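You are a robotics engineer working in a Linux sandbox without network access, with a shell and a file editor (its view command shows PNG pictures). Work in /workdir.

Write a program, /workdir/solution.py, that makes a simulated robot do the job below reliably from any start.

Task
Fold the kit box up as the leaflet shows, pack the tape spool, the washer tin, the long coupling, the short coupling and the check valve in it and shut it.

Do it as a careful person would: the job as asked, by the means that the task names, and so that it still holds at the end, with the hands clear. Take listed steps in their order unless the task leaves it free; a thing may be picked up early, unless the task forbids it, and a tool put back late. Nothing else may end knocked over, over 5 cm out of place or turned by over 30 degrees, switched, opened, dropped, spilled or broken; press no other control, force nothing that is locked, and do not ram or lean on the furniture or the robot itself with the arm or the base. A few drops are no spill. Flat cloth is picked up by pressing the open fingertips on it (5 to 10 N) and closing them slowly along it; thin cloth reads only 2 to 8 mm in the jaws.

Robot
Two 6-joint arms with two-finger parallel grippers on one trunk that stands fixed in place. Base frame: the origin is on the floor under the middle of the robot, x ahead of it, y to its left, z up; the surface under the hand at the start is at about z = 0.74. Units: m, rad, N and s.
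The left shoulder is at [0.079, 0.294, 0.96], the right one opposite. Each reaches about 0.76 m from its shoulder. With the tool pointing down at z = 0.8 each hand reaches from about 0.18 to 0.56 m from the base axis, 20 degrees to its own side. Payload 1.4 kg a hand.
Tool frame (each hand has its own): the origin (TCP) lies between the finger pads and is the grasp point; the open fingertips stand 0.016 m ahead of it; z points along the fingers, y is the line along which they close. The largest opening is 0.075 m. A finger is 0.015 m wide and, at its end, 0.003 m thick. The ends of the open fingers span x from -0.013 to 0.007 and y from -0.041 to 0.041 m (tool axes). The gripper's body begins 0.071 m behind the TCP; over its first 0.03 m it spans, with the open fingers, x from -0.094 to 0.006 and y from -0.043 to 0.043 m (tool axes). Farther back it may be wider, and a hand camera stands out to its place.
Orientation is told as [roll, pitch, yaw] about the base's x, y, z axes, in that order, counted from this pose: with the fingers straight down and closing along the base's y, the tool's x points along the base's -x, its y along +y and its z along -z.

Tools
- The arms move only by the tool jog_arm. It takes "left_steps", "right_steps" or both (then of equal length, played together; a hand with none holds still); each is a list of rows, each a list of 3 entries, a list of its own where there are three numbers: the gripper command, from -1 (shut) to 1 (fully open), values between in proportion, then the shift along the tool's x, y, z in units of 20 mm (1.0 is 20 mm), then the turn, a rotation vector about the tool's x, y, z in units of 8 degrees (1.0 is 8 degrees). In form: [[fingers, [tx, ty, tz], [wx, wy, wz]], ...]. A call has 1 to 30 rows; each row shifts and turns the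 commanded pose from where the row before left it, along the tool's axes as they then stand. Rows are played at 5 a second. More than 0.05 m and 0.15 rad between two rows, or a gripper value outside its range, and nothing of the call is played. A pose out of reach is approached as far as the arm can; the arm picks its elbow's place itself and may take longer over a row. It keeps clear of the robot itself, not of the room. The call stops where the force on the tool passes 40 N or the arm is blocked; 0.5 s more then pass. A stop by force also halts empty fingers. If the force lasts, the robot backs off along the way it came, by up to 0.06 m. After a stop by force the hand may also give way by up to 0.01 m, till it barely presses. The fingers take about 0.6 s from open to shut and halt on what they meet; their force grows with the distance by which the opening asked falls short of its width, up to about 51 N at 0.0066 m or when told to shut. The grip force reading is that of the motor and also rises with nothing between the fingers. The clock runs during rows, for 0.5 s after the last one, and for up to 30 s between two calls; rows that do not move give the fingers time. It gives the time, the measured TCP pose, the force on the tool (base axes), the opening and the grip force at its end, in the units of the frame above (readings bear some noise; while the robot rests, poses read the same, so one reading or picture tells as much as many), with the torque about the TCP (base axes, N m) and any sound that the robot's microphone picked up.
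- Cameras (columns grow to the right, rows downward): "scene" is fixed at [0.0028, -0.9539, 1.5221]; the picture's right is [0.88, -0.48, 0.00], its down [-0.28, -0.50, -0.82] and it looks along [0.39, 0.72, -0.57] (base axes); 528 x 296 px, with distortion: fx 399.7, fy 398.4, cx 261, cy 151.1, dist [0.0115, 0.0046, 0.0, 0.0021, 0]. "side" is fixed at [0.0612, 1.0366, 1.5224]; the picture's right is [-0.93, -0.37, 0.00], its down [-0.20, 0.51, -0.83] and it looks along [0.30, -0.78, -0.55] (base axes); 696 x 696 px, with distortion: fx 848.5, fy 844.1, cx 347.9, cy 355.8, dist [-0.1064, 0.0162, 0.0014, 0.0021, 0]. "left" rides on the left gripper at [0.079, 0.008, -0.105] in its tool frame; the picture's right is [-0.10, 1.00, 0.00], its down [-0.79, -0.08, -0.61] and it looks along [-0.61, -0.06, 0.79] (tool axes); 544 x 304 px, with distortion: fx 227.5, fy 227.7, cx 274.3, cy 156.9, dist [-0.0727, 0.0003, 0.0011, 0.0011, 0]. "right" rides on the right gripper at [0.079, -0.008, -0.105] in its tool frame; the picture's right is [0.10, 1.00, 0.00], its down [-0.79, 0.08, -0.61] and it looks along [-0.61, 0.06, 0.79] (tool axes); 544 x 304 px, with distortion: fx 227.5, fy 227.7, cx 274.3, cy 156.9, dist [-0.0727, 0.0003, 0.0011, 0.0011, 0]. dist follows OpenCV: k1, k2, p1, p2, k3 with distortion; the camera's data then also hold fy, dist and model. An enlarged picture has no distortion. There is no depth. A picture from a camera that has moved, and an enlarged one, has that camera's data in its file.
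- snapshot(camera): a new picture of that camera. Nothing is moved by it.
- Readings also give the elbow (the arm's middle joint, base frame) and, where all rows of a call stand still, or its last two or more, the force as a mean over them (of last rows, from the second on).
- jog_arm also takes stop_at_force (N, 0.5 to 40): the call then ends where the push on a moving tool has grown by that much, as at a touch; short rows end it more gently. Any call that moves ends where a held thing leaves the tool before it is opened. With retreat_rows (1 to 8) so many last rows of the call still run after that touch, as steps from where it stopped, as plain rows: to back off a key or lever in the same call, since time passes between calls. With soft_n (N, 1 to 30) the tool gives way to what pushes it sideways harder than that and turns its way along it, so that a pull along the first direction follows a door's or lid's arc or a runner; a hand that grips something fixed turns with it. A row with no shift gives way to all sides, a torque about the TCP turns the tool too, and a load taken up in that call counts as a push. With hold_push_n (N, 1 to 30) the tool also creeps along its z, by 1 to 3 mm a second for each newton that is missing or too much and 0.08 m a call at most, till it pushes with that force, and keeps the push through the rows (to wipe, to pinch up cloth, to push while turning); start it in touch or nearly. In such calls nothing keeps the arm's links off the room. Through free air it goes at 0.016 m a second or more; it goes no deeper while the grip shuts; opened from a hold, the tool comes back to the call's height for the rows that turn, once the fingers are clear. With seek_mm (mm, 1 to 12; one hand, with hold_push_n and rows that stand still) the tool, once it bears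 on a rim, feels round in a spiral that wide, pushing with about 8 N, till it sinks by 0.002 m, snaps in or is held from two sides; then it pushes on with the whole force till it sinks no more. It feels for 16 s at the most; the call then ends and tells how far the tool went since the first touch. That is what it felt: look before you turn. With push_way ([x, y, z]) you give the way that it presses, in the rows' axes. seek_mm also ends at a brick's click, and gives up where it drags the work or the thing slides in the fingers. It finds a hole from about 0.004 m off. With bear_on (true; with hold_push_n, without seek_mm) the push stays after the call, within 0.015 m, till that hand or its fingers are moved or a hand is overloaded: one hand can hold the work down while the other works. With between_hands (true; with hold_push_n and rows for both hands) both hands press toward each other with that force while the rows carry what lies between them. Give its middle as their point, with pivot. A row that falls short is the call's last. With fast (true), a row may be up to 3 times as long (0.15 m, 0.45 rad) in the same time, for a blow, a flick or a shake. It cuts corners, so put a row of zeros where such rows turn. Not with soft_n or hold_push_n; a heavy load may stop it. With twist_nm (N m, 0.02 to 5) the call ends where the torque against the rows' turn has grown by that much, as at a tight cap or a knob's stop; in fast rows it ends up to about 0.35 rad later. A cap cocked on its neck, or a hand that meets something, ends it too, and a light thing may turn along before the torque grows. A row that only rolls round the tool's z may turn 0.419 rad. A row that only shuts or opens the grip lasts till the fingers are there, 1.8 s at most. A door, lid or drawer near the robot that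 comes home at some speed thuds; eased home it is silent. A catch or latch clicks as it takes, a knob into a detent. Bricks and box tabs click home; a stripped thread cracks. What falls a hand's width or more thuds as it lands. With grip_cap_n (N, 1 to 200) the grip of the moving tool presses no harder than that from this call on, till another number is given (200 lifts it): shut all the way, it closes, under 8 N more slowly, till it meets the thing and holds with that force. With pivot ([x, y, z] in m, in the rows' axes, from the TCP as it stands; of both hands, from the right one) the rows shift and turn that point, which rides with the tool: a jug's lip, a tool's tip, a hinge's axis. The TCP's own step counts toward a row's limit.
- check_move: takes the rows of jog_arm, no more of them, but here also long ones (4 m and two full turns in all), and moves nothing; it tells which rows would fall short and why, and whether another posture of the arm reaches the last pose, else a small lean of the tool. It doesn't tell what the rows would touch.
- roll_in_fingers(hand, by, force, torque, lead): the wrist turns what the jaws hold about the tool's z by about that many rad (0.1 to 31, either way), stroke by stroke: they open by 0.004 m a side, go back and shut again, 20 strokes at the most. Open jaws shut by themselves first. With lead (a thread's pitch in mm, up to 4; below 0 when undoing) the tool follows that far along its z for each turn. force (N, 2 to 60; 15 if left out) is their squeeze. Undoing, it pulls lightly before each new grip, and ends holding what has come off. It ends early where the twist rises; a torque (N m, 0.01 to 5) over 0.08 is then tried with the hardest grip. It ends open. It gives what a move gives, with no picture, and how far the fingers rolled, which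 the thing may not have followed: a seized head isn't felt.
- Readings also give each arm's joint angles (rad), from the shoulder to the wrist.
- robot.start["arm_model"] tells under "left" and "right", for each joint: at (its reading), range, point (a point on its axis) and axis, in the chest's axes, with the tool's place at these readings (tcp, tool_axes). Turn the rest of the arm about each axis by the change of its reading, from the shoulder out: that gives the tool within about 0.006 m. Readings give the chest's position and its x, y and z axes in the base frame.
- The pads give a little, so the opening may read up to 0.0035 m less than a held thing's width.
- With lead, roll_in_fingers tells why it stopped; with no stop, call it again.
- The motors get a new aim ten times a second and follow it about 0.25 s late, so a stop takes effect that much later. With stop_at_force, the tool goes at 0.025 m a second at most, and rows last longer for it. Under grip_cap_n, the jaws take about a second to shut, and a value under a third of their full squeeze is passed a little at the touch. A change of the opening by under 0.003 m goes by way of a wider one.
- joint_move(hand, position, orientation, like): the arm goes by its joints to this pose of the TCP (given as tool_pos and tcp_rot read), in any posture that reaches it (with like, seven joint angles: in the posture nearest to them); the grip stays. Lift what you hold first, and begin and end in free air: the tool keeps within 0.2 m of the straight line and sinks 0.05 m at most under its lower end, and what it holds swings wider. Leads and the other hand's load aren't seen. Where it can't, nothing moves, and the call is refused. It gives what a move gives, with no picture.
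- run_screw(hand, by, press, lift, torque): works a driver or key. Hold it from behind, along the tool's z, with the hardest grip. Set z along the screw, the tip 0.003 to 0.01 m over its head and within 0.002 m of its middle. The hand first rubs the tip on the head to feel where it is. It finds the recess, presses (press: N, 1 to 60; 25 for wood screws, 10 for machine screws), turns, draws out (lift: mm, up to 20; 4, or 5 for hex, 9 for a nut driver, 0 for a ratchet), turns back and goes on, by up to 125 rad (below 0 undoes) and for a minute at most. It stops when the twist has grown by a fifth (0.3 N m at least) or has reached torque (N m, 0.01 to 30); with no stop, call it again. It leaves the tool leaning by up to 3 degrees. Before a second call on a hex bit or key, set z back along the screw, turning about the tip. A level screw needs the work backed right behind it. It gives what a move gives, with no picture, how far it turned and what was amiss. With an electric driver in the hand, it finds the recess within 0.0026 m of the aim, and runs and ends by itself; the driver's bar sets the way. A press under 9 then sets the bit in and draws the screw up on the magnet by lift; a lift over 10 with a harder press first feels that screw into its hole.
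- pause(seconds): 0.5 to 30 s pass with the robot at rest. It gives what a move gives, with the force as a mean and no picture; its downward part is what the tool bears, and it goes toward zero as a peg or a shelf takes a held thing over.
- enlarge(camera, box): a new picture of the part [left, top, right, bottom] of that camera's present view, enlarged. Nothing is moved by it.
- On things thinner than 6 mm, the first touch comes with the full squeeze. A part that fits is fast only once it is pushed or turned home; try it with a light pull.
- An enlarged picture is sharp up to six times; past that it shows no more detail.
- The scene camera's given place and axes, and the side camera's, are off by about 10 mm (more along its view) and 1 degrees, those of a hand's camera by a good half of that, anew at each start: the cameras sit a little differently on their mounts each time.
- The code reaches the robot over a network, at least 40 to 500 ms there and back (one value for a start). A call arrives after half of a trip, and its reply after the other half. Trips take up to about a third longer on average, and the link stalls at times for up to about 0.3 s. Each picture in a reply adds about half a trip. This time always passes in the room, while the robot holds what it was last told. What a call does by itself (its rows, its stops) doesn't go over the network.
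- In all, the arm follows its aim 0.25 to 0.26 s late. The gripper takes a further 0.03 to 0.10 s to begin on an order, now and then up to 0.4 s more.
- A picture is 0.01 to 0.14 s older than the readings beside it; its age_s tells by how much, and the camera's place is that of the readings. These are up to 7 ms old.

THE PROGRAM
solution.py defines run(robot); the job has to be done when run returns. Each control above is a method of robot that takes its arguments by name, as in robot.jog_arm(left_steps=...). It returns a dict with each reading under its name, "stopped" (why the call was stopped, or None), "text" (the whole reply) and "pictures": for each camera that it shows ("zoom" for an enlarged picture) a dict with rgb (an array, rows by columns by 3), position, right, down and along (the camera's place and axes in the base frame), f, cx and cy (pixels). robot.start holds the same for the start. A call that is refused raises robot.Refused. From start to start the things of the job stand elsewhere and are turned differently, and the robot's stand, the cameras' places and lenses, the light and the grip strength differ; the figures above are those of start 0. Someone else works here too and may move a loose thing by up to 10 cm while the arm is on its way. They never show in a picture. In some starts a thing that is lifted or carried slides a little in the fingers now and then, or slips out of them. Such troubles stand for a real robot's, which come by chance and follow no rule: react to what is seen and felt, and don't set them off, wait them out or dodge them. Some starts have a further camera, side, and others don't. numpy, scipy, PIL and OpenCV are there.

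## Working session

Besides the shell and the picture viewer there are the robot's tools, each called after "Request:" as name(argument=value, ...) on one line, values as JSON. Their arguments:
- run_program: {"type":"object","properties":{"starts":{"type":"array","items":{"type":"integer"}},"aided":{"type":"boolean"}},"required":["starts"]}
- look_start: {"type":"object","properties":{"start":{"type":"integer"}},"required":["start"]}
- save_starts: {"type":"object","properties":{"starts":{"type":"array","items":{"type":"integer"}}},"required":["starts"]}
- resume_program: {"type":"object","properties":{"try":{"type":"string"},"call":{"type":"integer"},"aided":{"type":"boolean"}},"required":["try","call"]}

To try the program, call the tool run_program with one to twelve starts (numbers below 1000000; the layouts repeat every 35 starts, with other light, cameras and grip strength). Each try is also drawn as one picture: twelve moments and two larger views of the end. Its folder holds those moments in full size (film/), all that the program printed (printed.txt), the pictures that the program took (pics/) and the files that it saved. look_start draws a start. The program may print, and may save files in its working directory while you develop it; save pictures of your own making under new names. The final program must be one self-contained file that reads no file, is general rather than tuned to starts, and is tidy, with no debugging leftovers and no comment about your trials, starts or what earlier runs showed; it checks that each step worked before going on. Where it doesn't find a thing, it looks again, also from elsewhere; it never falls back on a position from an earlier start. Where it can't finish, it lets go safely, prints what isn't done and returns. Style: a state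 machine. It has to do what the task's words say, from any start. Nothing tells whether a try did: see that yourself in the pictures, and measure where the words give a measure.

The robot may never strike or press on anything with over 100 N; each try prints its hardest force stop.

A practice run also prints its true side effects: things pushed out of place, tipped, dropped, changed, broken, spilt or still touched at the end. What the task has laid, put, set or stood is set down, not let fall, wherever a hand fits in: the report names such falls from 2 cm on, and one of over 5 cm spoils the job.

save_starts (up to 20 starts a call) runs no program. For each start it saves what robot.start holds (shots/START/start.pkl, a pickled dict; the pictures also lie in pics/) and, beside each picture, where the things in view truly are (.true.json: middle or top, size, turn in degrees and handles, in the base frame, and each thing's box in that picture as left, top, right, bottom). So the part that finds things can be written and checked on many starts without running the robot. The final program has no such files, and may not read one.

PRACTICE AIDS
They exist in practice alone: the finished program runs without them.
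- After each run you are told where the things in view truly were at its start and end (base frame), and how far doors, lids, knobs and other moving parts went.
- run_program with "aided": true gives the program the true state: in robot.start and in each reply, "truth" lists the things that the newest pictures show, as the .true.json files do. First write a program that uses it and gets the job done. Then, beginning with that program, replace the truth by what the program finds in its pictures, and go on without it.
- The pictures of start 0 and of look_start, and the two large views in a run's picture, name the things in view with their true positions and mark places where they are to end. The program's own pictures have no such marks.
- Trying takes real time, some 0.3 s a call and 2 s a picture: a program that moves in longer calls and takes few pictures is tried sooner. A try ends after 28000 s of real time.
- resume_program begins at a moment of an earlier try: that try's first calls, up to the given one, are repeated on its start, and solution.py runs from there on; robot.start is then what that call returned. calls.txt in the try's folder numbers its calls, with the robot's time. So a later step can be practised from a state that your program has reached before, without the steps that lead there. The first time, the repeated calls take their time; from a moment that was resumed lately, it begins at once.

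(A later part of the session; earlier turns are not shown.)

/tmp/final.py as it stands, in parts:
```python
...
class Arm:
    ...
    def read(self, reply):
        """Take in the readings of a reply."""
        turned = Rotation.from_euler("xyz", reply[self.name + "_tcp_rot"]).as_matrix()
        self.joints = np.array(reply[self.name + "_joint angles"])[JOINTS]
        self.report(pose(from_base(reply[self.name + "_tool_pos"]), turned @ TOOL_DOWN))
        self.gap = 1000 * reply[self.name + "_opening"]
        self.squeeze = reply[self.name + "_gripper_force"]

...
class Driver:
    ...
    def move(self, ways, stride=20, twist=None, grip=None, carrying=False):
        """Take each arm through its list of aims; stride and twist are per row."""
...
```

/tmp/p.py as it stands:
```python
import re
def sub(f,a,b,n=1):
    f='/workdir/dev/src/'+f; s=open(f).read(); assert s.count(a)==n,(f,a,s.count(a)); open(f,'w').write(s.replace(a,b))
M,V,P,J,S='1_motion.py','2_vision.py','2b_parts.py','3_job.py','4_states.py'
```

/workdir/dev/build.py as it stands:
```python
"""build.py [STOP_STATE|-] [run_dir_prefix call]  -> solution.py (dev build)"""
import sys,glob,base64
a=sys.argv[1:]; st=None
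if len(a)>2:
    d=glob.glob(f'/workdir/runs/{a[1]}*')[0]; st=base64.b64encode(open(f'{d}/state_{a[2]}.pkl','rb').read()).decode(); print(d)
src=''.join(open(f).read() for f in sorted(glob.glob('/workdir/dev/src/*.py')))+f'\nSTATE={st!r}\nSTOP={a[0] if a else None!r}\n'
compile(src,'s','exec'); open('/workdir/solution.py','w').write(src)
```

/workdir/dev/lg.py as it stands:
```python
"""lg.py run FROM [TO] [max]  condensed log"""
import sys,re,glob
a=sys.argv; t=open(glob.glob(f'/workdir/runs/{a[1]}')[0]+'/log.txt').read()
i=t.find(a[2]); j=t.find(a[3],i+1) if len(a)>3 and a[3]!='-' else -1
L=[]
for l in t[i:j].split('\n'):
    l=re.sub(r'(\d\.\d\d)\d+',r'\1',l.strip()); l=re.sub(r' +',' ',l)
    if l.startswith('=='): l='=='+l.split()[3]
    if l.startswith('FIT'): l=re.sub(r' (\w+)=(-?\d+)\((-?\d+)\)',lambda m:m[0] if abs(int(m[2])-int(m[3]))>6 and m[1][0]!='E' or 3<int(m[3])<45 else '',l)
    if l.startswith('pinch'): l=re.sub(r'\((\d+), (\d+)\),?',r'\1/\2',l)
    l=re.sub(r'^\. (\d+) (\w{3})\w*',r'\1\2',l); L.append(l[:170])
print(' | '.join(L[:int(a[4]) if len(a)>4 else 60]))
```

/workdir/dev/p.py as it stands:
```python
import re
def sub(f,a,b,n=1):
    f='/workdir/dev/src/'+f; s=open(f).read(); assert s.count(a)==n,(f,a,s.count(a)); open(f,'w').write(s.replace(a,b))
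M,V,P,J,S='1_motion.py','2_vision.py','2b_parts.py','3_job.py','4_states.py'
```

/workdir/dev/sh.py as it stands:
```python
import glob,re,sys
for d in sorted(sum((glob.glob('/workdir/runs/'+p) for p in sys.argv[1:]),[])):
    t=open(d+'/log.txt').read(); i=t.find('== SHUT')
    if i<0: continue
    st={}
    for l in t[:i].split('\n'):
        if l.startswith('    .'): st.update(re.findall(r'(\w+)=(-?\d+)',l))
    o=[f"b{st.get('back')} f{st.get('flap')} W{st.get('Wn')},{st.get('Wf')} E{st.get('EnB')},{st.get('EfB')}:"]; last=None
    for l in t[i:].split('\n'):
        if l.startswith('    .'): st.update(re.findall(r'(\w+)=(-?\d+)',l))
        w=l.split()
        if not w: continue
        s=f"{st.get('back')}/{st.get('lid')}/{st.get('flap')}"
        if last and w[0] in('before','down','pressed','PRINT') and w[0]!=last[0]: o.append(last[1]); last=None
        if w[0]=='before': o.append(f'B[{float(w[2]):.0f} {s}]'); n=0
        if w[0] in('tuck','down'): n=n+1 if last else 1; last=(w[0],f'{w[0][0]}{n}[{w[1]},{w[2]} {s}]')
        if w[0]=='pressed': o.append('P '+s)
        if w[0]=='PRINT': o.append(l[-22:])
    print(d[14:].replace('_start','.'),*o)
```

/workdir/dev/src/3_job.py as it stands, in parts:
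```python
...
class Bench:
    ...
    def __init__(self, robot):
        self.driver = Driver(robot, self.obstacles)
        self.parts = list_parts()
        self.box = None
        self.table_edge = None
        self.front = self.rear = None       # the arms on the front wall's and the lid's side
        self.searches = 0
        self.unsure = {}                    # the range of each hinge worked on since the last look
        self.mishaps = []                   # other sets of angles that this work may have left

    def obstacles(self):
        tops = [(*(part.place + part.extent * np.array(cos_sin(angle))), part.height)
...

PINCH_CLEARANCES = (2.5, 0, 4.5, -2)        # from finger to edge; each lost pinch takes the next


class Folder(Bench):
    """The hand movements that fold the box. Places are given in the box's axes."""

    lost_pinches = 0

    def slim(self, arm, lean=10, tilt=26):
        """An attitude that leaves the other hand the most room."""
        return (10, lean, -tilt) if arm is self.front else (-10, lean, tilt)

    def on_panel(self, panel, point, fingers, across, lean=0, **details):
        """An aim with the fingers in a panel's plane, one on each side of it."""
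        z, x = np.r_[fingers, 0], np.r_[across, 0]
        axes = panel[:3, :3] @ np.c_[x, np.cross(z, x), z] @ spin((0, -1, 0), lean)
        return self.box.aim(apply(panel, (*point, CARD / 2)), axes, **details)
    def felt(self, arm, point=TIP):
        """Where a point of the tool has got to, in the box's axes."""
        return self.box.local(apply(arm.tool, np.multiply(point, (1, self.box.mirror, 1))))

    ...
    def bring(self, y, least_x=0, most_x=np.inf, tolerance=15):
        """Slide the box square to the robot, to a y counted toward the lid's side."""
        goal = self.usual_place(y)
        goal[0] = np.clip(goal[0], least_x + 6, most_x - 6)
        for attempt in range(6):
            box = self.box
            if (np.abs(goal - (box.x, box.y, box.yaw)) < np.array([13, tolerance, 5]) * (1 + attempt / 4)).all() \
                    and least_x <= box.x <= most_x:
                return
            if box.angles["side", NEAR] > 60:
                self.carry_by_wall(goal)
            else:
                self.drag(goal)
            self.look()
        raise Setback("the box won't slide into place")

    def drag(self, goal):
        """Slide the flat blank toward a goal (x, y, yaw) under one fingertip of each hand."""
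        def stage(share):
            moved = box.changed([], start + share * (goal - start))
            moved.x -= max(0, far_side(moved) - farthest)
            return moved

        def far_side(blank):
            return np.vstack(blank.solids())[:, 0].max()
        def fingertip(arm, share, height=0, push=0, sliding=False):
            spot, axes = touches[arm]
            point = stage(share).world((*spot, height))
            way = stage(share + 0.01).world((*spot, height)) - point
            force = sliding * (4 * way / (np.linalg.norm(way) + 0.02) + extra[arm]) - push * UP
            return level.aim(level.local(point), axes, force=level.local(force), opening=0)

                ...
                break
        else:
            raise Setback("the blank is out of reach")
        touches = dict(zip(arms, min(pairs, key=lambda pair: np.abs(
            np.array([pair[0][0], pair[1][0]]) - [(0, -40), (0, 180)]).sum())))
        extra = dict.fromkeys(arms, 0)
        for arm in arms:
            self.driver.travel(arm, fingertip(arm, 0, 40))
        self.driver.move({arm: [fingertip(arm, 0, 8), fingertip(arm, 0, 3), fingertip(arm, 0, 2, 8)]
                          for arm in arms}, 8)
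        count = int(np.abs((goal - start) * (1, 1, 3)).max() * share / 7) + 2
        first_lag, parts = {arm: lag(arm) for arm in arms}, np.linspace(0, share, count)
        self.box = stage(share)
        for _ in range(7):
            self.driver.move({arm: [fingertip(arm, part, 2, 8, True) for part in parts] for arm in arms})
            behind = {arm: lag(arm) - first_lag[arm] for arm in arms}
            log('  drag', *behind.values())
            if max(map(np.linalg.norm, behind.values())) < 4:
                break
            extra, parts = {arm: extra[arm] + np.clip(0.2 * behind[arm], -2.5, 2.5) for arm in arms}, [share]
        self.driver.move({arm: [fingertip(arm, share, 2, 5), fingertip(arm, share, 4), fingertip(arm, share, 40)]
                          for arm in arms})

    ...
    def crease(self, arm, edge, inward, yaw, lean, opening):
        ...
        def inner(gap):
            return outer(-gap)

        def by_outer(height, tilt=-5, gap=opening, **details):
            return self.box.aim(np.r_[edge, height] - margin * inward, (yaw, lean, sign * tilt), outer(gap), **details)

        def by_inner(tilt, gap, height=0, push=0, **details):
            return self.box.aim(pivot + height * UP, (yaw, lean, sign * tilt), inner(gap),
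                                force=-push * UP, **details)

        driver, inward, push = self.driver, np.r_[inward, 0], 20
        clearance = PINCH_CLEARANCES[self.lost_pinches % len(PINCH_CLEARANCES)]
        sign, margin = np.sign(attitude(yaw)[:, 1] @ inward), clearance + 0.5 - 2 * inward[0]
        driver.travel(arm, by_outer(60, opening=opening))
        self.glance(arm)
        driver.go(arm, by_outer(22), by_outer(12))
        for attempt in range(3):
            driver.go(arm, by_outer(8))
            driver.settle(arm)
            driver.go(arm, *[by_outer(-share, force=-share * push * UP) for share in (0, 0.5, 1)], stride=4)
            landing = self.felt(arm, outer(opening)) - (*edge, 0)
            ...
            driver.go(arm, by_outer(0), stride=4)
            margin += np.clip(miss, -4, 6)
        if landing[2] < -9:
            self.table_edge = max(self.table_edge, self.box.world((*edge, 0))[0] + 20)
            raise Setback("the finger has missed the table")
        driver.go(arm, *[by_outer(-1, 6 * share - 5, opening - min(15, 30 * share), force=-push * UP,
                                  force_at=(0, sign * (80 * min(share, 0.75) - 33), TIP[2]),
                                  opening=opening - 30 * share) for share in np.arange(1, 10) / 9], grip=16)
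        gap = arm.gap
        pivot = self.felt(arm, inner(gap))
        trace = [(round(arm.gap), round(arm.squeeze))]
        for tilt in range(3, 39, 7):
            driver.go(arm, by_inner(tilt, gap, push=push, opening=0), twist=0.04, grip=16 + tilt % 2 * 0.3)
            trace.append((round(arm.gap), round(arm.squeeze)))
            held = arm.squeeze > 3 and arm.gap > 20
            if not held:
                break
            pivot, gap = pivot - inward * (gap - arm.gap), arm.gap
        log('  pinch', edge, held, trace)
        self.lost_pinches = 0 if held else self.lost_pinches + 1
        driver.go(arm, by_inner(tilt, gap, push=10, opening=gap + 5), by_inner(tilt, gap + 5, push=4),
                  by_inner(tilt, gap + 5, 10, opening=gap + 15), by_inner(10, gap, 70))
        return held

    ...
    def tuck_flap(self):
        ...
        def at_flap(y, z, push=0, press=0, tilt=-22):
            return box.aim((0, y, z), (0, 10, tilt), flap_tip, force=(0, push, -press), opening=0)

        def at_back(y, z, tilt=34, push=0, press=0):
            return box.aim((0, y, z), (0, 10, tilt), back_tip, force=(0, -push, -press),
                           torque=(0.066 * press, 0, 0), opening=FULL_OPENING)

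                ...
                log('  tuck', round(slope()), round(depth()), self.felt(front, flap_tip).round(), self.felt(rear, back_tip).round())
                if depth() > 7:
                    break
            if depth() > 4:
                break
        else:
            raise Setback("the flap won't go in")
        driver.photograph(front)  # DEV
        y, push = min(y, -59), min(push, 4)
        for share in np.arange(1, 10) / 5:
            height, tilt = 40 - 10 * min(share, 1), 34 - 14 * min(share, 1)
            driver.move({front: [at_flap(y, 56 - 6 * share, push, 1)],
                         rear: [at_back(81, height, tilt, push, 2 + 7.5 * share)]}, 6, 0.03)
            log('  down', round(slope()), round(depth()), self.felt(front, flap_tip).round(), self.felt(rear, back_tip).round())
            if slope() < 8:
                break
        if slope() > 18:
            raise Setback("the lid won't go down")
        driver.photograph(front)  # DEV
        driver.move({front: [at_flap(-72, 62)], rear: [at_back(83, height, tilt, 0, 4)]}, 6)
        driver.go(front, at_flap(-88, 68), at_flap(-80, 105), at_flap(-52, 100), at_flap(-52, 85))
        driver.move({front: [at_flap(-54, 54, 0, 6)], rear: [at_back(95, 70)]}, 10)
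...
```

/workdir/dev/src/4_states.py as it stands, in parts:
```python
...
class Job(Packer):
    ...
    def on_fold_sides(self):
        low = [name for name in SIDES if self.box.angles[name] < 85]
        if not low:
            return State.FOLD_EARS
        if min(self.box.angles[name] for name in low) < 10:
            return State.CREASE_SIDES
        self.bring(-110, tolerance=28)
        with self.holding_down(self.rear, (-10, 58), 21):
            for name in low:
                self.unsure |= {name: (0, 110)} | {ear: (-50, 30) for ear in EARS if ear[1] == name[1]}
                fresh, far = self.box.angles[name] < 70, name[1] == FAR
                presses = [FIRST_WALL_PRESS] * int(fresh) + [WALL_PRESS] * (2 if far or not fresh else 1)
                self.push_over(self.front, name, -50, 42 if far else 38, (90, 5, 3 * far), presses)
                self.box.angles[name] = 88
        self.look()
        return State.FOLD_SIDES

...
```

```bash
cd /workdir && python dev/lg.py 074_start46 '== FOLD_SIDES' '== FOLD_EARS' 90 | sed 's/; the commanded pose is now the measured one//g'; echo; python dev/lg.py 074_start77 '== SHUT' 'PRINT While' 90; echo; python dev/lg.py 074_start88 '== SHUT' '-' 90 | sed 's/.*before tuck/before tuck/'; for d in runs/074_*; do echo -n "${d: -2} "; grep "^==" $d/log.txt | awk '{print $2}' | uniq -c | awk '{printf "%s ", $1}'; echo; done
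```

```text
==210 | 216pus Sf=70 | 217pus Sf=83 | raised ('side', 1) (83.27, 36.22) | TEXT 218 push_over ['stopped in row 14 (right hand): the arm was blocked'] | 218pus Sf=125 | TEXT 219 push_over ['stopped in row 6 (right hand): the arm was blocked'] | 219pus Sf=113 x=380 y=-119 yaw=-3 | TEXT 220 push_over ['stopped in row 5 (right hand): the arm was blocked'] | 220pus x=376 yaw=-5 | TEXT 221 push_over ['stopped in row 5 (right hand): the arm was blocked'] | 221pus x=371 yaw=-7 | PRINT While standing the side walls up: a move was stopped. | 225ins Sf=104 x=360 y=-115 | 227ins Sf=74 x=343 y=-113 yaw=-10 | ==227 | FIT#15 0.93 344.1 -113.8 -9.5 (343 -113 -10) Sn=22(21) | 237dra x=362 y=-107 yaw=-8 | drag [15.7 0.9 0. ] [-1.3 -3.2 0. ] | 238dra x=366 | drag [-2.2 -0. 0. ] [-2. -3.7 0. ] | drag [-6.1 -1. 0. ] [-1.9 -3.4 0. ] | drag [-6. -1. 0.] [-1.8 -2.6 0. ] | drag [-5.7 -1.1 0. ] [-1.2 -2. 0. ] | drag [-5.2 -1.5 0. ] [-1. -1.8 0. ] | drag [-4.8 -1.4 0. ] [-0.2 -0.6 0. ] | FIT#16 0.95 366.2 -107.6 -6.4 (367 -107 -7) Sn=22(21) | drag [19.1 -0.8 0. ] [0.3 0.7 0. ] | 253dra x=368 yaw=-6 | drag [5. 1.3 0. ] [0.2 0.9 0. ] | drag [-4.4 0.6 0. ] [0.1 0.8 0. ] | drag [-10.2 0. 0. ] [0.1 0.6 0. ] | drag [-10.8 -0.4 0. ] [0.1 0.7 0. ] | drag [-10. -0.8 0. ] [0.1 0.6 0. ] | drag [-8.5 -0.6 0. ] [0.1 0.5 0. ] | FIT#17 0.94 368.0 -108.0 -6.0 (368 -107 -6) Sn=22(21) | 269pus Sf=141 EfF=-14 EfB=-14 | pressed ('side', 1) 156.65 33.17 | 270pus Sf=80 EfF=-2 EfB=-2 | 273pus Sf=149 EfF=-33 EfB=-32 | pressed ('side', 1) 157.96 49.94 | 274pus Sf=85 EfF=-25 EfB=-25 | TEXT 276 push_over ["right hand out of reach, approached as far as the arm can: row 4 (row 4: the arm would meet the robot's body; short by 0.01 m and"] | PRINT While standing the side walls up: a move fell short. | ==282 | FIT#18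 0.87 369.6 -107.7 -5.6 (367 -108 -6) Sn=16(21) | drag [15.4 -0.7 0. ] [-0.4 0.2 0. ] | drag [8.7 0.1 0. ] [-0.5 0.2 0. ] | 293dra x=371 | drag [-15.1 2.1 0. ] [-0.8 0.6 0. ] | drag [-20.6 0.8 0. ] [-0.8 0.6 0. ] | drag [-19.6 -0.1 0. ] [-0.6 0.7 0. ] | drag [-17.6 -1.2 0. ] [-0.3 0.9 0. ] | drag [-15.6 -1.5 0. ] [-0.2 0.7 0. ] | FIT#19 0.94 370.6 -109.3 -5.1 (371 -108 -5) Sn=21(21) | 308pus Sf=160 EfF=-76 EfB=-76 | pressed ('side', 1) 166.51 51.73 | 309pus Sf=90 EfF=-38 EfB=-37 | 311pus Sf=160 EfF=-76 EfB=-76 | pressed ('side', 1) 166.55 48.24 | 312pus Sf=93 EfF=-41 EfB=-40 | TEXT 314 push_over ["right hand out of reach, approached as far as the arm can: row 4 (row 4: the arm would meet the robot's body; short by 0.00 m and"] | PRINT While standing the side walls up: a move fell short. | 315ins y=-109 | ==320 | FIT#20 0.93 371.5 -109.2 -4.9 (370 -109 -5) Sn=19(21) | drag [13.1 1. 0. ] [-0.3 1.3 0. ] | drag [1.7 1.7 0. ] [-0.3 1.3 0. ] | FIT#21 0.93 371.2 -110.1 -4.7 (371 -109 -5) Sn=21(21) | 343pus Sn=56 | 344pus Sn=72 | raised ('side', -1) (66.41, 40.70) | 345pus Sn=149 EnF=-33 EnB=-33 | pressed ('side', -1) 150.40 37.35 | 346pus Sn=80 EnF=-27 EnB=-27 | 348pus Sn=161 EnF=-78 EnB=-78 | pressed ('side', -1) 160.65 46.05 | 349pus Sn=87 EnF=-38 EnB=-38 | FIT#22 0.92 371.9 -110.1 -4.3 (372 -110 -5) | ==354 | 

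==599 | 605rai lid=12 | 606rai top=82 | 607rai lid=60 y=36 | 608tuc back=90 | 609tuc lid=72 | 610tuc back=87 EnB=89 EfB=89 | 616tuc back=90 lid=62 | before tuck 22.78 [ -0.4 -112.2 73.4] [-1.9 86.8 35.8] | tuck 24 -25 [ -3. -87. 70.] [-2. 85. 37.] | 620tuc flap=61 | tuck 24 -19 [ -2. -82. 64.] [-2. 85. 36.] | 621tuc lid=60 flap=75 x=388 | tuck 25 -11 [ -2. -76. 61.] [-2. 83. 37.] | part 622 tuck_flap tape spool [342 60 11] | part 622 tuck_flap washer tin [427 61 13] | part 622 tuck_flap short coupling [430 3 17] | part 622 tuck_flap long coupling [382 7 24] | 622tuc lid=57 flap=91 y=41 | tuck 27 -1 [ -2. -68. 60.] [-0. 81. 39.] | part 623 tuck_flap check valve [340 0 15] | 623tuc flap=106 y=43 yaw=1 | tuck 28 9 [ -2. -60. 59.] [ 0. 79. 40.] | part 625 tuck_flap washer tin [426 69 13] | part 625 tuck_flap short coupling [431 10 17] | 625tuc lid=59 flap=116 y=47 | down 24 14 [ -3. -58. 52.] [ 1. 76. 42.] | part 626 tuck_flap tape spool [342 67 11] | part 626 tuck_flap long coupling [383 14 24] | 626tuc lid=62 | down 21 13 [ -3. -59. 49.] [ 2. 76. 42.] | down 20 10 [ -4. -61. 46.] [ 1. 77. 43.] | 628tuc lid=66 flap=113 | down 17 7 [ -5. -64. 43.] [ 1. 77. 43.] | 629tuc lid=70 flap=110 | down 14 3 [ -6. -67. 39.] [ 0. 77. 43.] | down 14 3 [ -6. -68. 39.] [ 0. 78. 43.] | down 14 3 [ -6. -68. 38.] [-0. 78. 43.] | down 14 3 [ -6. -67. 38.] [-0. 78. 43.] | down 14 2 [ -6. -68. 38.] [-0. 78. 43.] | 635tuc flap=103 | 636tuc back=87 lid=76 flap=91 y=50 | 638tuc top=85 inner=94 | pressed [ -0.1 -46.4 85.2] | part 639 tuck_flap check valve [341 7 15] | 639tuc back=72 lid=55 flap=67 | 640tuc lid=45 | FIT#40 0.83 386.3 48.3 0.8 (389 50 1) back=48(72) flap=55(67) | 

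before tuck 23.60 [ -0.3 -112.4 73.8] [-0. 85.8 36.8] | tuck 24 -26 [ 1. -89. 71.] [-1. 85. 37.] | tuck 24 -18 [ 1. -82. 67.] [-1. 84. 37.] | part 609 tuck_flap check valve [344 3 15] | 609tuc back=88 flap=68 | tuck 25 -12 [ 1. -77. 61.] [-1. 83. 38.] | 610tuc back=90 lid=59 flap=83 | tuck 27 -3 [ 1. -70. 59.] [-1. 81. 39.] | 611tuc lid=57 flap=99 y=-38 | tuck 29 7 [ 1. -62. 60.] [ 0. 79. 41.] | 613tuc lid=61 flap=107 x=396 | down 23 10 [ -0. -59. 51.] [ 1. 79. 41.] | part 614 tuck_flap washer tin [435 -63 13] | 614tuc lid=64 flap=110 y=-41 | down 20 11 [ -2. -59. 48.] [ 0. 78. 41.] | part 615 tuck_flap tape spool [352 -63 11] | part 615 tuck_flap check valve [345 -5 15] | part 615 tuck_flap short coupling [434 -8 17] | part 615 tuck_flap long coupling [387 -14 24] | 615tuc lid=66 flap=114 y=-43 | down 18 13 [ -4. -59. 46.] [ 1. 76. 41.] | 616tuc lid=69 | down 15 9 [ -4. -62. 43.] [-0. 76. 41.] | 617tuc lid=71 flap=110 | down 12 7 [ -5. -64. 41.] [-0. 77. 41.] | down 12 7 [ -5. -64. 40.] [-0. 77. 41.] | 619tuc back=86 lid=82 | down 6 4 [ -5. -64. 40.] [-0. 80. 36.] | 621tuc flap=94 | 623tuc lid=94 flap=85 x=394 | pressed [ -4.1 -58.8 49.1] | FIT#36 0.84 391.9 -41.0 -1.7 (394 -43 -1) | PRINT The box is folded, packed and shut. | END clock 1524.4 real 1276
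36 1 7 8 2 2 2 1 7 3 2 6 1 1 
40 1 5 5 2 2 2 1 7 3 2 6 1 1 
43 1 5 5 2 2 2 1 7 2 2 6 1 1 
44 1 3 6 2 2 2 1 9 2 2 6 1 1 
45 1 3 5 2 2 2 1 8 2 2 6 1 1 
46 1 5 7 5 2 2 1 11 3 2 6 1 1 
47 1 4 5 2 2 2 1 7 2 2 6 1 1 
49 1 3 5 2 2 2 1 7 2 2 6 1 1 
50 1 6 5 2 2 2 1 7 2 2 6 1 1 
70 1 5 5 2 2 2 1 7 3 2 6 1 1 
77 1 4 6 2 2 2 1 8 3 2 6 1 2 
88 1 5 5 2 2 2 1 8 3 2 7 1 1 
```

```bash
cd /workdir && cat > /tmp/ed.py <<'EOF'
exec(open('/workdir/dev/p.py').read())
sub(J,'''PINCH_CLEARANCES = (2.5, 0, 4.5, -2)        # from finger to edge; each lost pinch takes the next


''','')
sub(J,'''
    lost_pinches = 0
''','')
sub(J,'''        self.mishaps = []                   # other sets of angles that this work may have left
''','''        self.mishaps = []                   # other sets of angles that this work may have left
        self.pinch_shifts = {}              # how much farther out each edge is to be pinched
''')
sub(J,'''        clearance = PINCH_CLEARANCES[self.lost_pinches % len(PINCH_CLEARANCES)]
''','''        shift = self.pinch_shifts.get(edge, 0)
        clearance = 3.3 + inward[0] + shift
''')
sub(J,'''        self.lost_pinches = 0 if held else self.lost_pinches + 1
''','''        if tilt < 15:       # the finger began too far off to keep its bite, or else on top of the card
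            self.pinch_shifts[edge] = (shift + (-2 if bitten else 3) + 6) % 14 - 6
''')
sub(J,'''        gap = arm.gap
        pivot = self.felt(arm, inner(gap))
''','''        gap, bitten = arm.gap, arm.squeeze > 5
        pivot = self.felt(arm, inner(gap))
''')
sub(J,"self.drag(goal)\n","self.drag(goal, 8 + 1.5 * attempt)\n")
sub(J,"def drag(self, goal):","def drag(self, goal, load):")
sub(J,"fingertip(arm, 0, 2, 8)]","fingertip(arm, 0, 2, load)]")
sub(J,"fingertip(arm, part, 2, 8, True)","fingertip(arm, part, 2, load, True)")
sub(J,"force = sliding * (4 * way /","force = sliding * (push / 2 * way /")
sub(S,"self.bring(-110, tolerance=28)","self.bring(-110, least_x=374, tolerance=28)")
sub(J,'''        y, push = min(y, -59), min(push, 4)
        for share in np.arange(1, 10) / 5:
            height, tilt = 40 - 10 * min(share, 1), 34 - 14 * min(share, 1)
            driver.move({front: [at_flap(y, 56 - 6 * share, push, 1)],
                         rear: [at_back(81, height, tilt, push, 2 + 7.5 * share)]}, 6, 0.03)
''','''        y, squeeze = min(y, -59), min(push, 4)
        for share in np.arange(1, 12) / 5:      # the squeeze eases, since its friction holds the lid up
            height, tilt = 40 - 10 * min(share, 1), 34 - 14 * min(share, 1)
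            push = np.interp(share, (1.2, 2), (squeeze, 0))
            driver.move({front: [at_flap(y, 56 - 6 * share, push, 1)],
                         rear: [at_back(81, height, tilt, push, 2 + 7.5 * share)]}, 6, 0.03)
''')
EOF
python /tmp/ed.py; python dev/build.py - 074_start77 599; python dev/sh.py '074*'
```

```text
/workdir/runs/074_start77
074.36 b16 f50 W92,95 E82,82: B[23 86/66/50] t5[28,8 90/56/100] d7[5,3 86/81/110] P 86/95/85 lded, packed and shut.
074.40 b14 f51 W93,93 E82,80: B[23 86/66/51] t5[27,8 89/57/101] d8[7,3 86/81/110] P 89/94/86 lded, packed and shut.
074.43 b15 f52 W93,94 E81,80: B[24 87/68/52] t6[29,15 90/60/109] d7[8,6 86/80/111] P 86/95/85 lded, packed and shut.
074.44 b14 f52 W93,93 E81,80: B[23 87/66/52] t6[29,17 90/57/112] d9[8,4 86/80/110] P 89/94/86 lded, packed and shut.
074.45 b16 f54 W93,93 E81,80: B[23 87/63/54] t5[27,9 90/57/102] d9[6,2 86/81/109] P 88/94/86 lded, packed and shut.
074.46 b14 f50 W92,93 E81,80: B[23 84/68/50] t5[27,8 89/57/99] d7[7,4 86/80/109] P 89/94/86 lded, packed and shut.
074.47 b16 f52 W93,93 E82,80: B[25 87/67/55] t6[28,14 90/60/106] d7[7,7 86/81/112] P 86/95/85 lded, packed and shut.
074.49 b15 f53 W92,92 E82,80: B[23 89/64/53] t5[27,9 89/59/105] d8[6,0 86/81/110] P 88/94/86 lded, packed and shut.
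074.50 b16 f51 W93,93 E81,81: B[26 86/68/51] t5[30,8 90/58/96] d6[7,6 86/82/109] P 86/94/86 lded, packed and shut.
074.70 b13 f52 W92,92 E80,80: B[24 86/68/52] t7[32,25 90/56/119] d9[9,6 86/80/110] P 86/95/85 lded, packed and shut.
074.77 b16 f52 W94,94 E82,81: B[23 90/62/52] t5[28,9 90/57/106] d9[14,2 90/70/110] P 87/76/91 e lid has sprung open. B[24 85/67/67] t4[26,7 90/63/99] d4[4,4 87/88/104] P 87/95/85 lded, packed and shut.
074.88 b14 f51 W92,93 E81,80: B[24 86/65/53] t5[29,7 90/57/99] d7[6,4 86/82/110] P 86/94/85 lded, packed and shut.
```

Request:
resume_program(try="074_start77", call=599, aided=true)

```text
start 77: the program ran to its end; ended at 1756 s after 47 calls; force stops 0; side effects: none; picture: runs/075_start77/film.png
truly, at the start (base frame, m): kit box middle [0.48, -0.018, 0.741], turned -177.0 degrees; tape spool middle [0.6, 0.238, 0.748], turned 68.0 degrees; kit box inside top [0.481, -0.019, 0.743], turned -177.0 degrees; washer tin middle [0.388, 0.226, 0.75], turned 156.0 degrees; long coupling middle [0.457, -0.527, 0.761], turned 88.0 degrees; short coupling middle [0.377, -0.417, 0.754], turned -55.0 degrees; check valve middle [0.566, -0.394, 0.752], turned -9.0 degrees; kit box right lid wing middle [0.386, -0.226, 0.741], turned to 0.0 degrees (shut 90.0, open 0.0); kit box lid flap middle [0.498, -0.309, 0.741], turned to 0.0 degrees (shut 90.0, open 0.0); kit box lid middle [0.492, -0.217, 0.741], turned to 0.0 degrees (shut 90.0, open 0.0); kit box right back ear middle [0.37, -0.126, 0.741], turned to 0.0 degrees (shut 90.0, open 0.0); kit box back wall middle [0.487, -0.12, 0.741], turned to -0.0 degrees (shut 90.0, open 0.0); kit box left lid wing middle [0.599, -0.213, 0.741], turned to 0.0 degrees (shut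 90.0, open 0.0); kit box right side middle [0.363, -0.025, 0.741], turned to 0.0 degrees (shut 90.0, open 0.0); kit box left back ear middle [0.603, -0.112, 0.741], turned to 0.0 degrees (shut 90.0, open 0.0); kit box inner wall middle [0.471, 0.142, 0.741], turned to -0.0 degrees (shut 90.0, open 0.0)
truly, at the end (base frame, m): kit box middle [0.387, 0.047, 0.741], turned -179.0 degrees; tape spool middle [0.34, 0.067, 0.751], turned 32.0 degrees; kit box inside top [0.387, 0.045, 0.743], turned -179.0 degrees; washer tin middle [0.425, 0.07, 0.753], turned 55.0 degrees; long coupling middle [0.381, 0.014, 0.764], turned 101.0 degrees; short coupling middle [0.429, 0.011, 0.757], turned -10.0 degrees; check valve middle [0.339, 0.005, 0.755], turned 90.0 degrees; kit box wall top middle [0.386, 0.12, 0.793], turned to 82.5 degrees (shut 90.0, open 0.0); kit box right front ear middle [0.323, 0.119, 0.767], turned to 89.6 degrees (shut 90.0, open 0.0); kit box front wall middle [0.386, 0.124, 0.767], turned to 89.5 degrees (shut 90.0, open 0.0); kit box inner wall middle [0.386, 0.117, 0.768], turned to 96.7 degrees (shut 90.0, open 0.0); kit box lid flap middle [0.386, 0.112, 0.765], turned to 85.1 degrees (shut 90.0, open 0.0); kit box left front ear middle [0.448, 0.121, 0.767], turned to 89.6 degrees (shut 90.0, open 0.0); kit box lid middle [0.387, 0.04, 0.789], turned to 94.7 degrees (shut 90.0, open 0.0); kit box right side middle [0.295, 0.046, 0.767], turned to 89.7 degrees (shut 90.0, open 0.0); kit box right lid wing middle [0.301, 0.041, 0.77], turned to 92.8 degrees (shut 90.0, open 0.0)
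truly, parts that move: kit box right lid wing turns from 90 (shut) to 0 (open) degrees: 0 at the start, 0 to 172 on the way, 92.8 at the end; kit box lid flap turns from 90 (shut) to 0 (open) degrees: 0 at the start, 0 to 117.1 on the way, 85.1 at the end; kit box lid turns from 90 (shut) to 0 (open) degrees: 0 at the start, -1 to 94.7 on the way, 94.7 at the end; kit box right back ear turns from 90 (shut) to 0 (open) degrees: 0 at the start, -78.9 to 147.8 on the way, 89.5 at the end; kit box back wall turns from 90 (shut) to 0 (open) degrees: -0 at the start, -1.4 to 90.5 on the way, 87.7 at the end; kit box left lid wing turns from 90 (shut) to 0 (open) degrees: 0 at the start, 0 to 172 on the way, 93.5 at the end; kit box right side turns from 90 (shut) to 0 (open) degrees: 0 at the start, 0 to 161.4 on the way, 89.7 at the end; kit box left back ear turns from 90 (shut) to 0 (open) degrees: 0 at the start, -76.8 to 148.7 on the way, 89.5 at the end
The box is folded, packed and shut.
```

```bash
cd /workdir; grep -v " part " runs/075_start77/log.txt > /tmp/l.txt; python dev/lg.py 075_start77 'before tuck' '-' 90 | sed 's/| part [^|]*//g'
```

```text
before tuck 23.33 [ -1.2 -112.8 73.2] [ 0.4 86.5 36.4] | tuck 24 -25 [ -0. -88. 71.] [ 0. 85. 37.] | 619tuc flap=59 | tuck 24 -19 [ 1. -83. 66.] [ 0. 84. 37.] | 620tuc back=90 lid=60 flap=74 | tuck 25 -12 [ 0. -77. 61.] [ 0. 83. 37.] | 621tuc lid=58 flap=90 x=388 y=40 | tuck 27 -1 [ 0. -69. 60.] [ 1. 80. 39.] | 622tuc flap=103 y=42 | tuck 29 8 [ -0. -61. 60.] [ 1. 78. 40.] | 624tuc flap=111 y=44 | down 24 11 [ -1. -59. 51.] [ 2. 78. 42.] | 625tuc lid=62 flap=117 y=47 | down 21 13 [ -2. -59. 50.] [ 2. 76. 41.] | down 19 11 [ -2. -61. 47.] [ 2. 76. 42.] | 627tuc lid=67 flap=113 | down 17 7 [ -4. -64. 43.] [ 1. 77. 43.]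 | 628tuc lid=70 flap=110 | down 14 4 [ -5. -67. 39.] [ 1. 77. 42.] | down 14 4 [ -5. -67. 39.] [ 1. 77. 42.] | down 14 3 [ -5. -68. 39.] [ 1. 78. 42.] | 631tuc back=86 lid=81 | down 8 -1 [ -5. -68. 39.] [ 1. 81. 38.] | down 8 -2 [ -5. -68. 38.] [ 0. 82. 38.] | down 8 -3 [ -5. -69. 38.] [-0. 83. 38.] | 635tuc flap=94 | 637tuc back=88 lid=94 flap=86 | pressed [ -3.1 -57.7 48.3] | FIT#0 0.81 384.8 44.5 0.6 (387 47 1) | PRINT The box is folded, packed and shut. | END clock 1755.4 real 98
```

```bash
cd /workdir; for d in runs/074_*; do echo -n "${d: -2}:"; grep -E "  seat|squeezed" $d/log.txt | awk '{printf "%s ", $3}'; echo -n " | "; done
```

```text
36:0 0 2  | 40:0 0 2  | 43:0 0 2  | 44:0 0 2  | 45:0 0 2  | 46:0 0 2  | 47:0 0 2  | 49:0 0 2  | 50:0 0 2  | 70:0 0 2  | 77:0 0 2  | 88:0 0 2  | 
```

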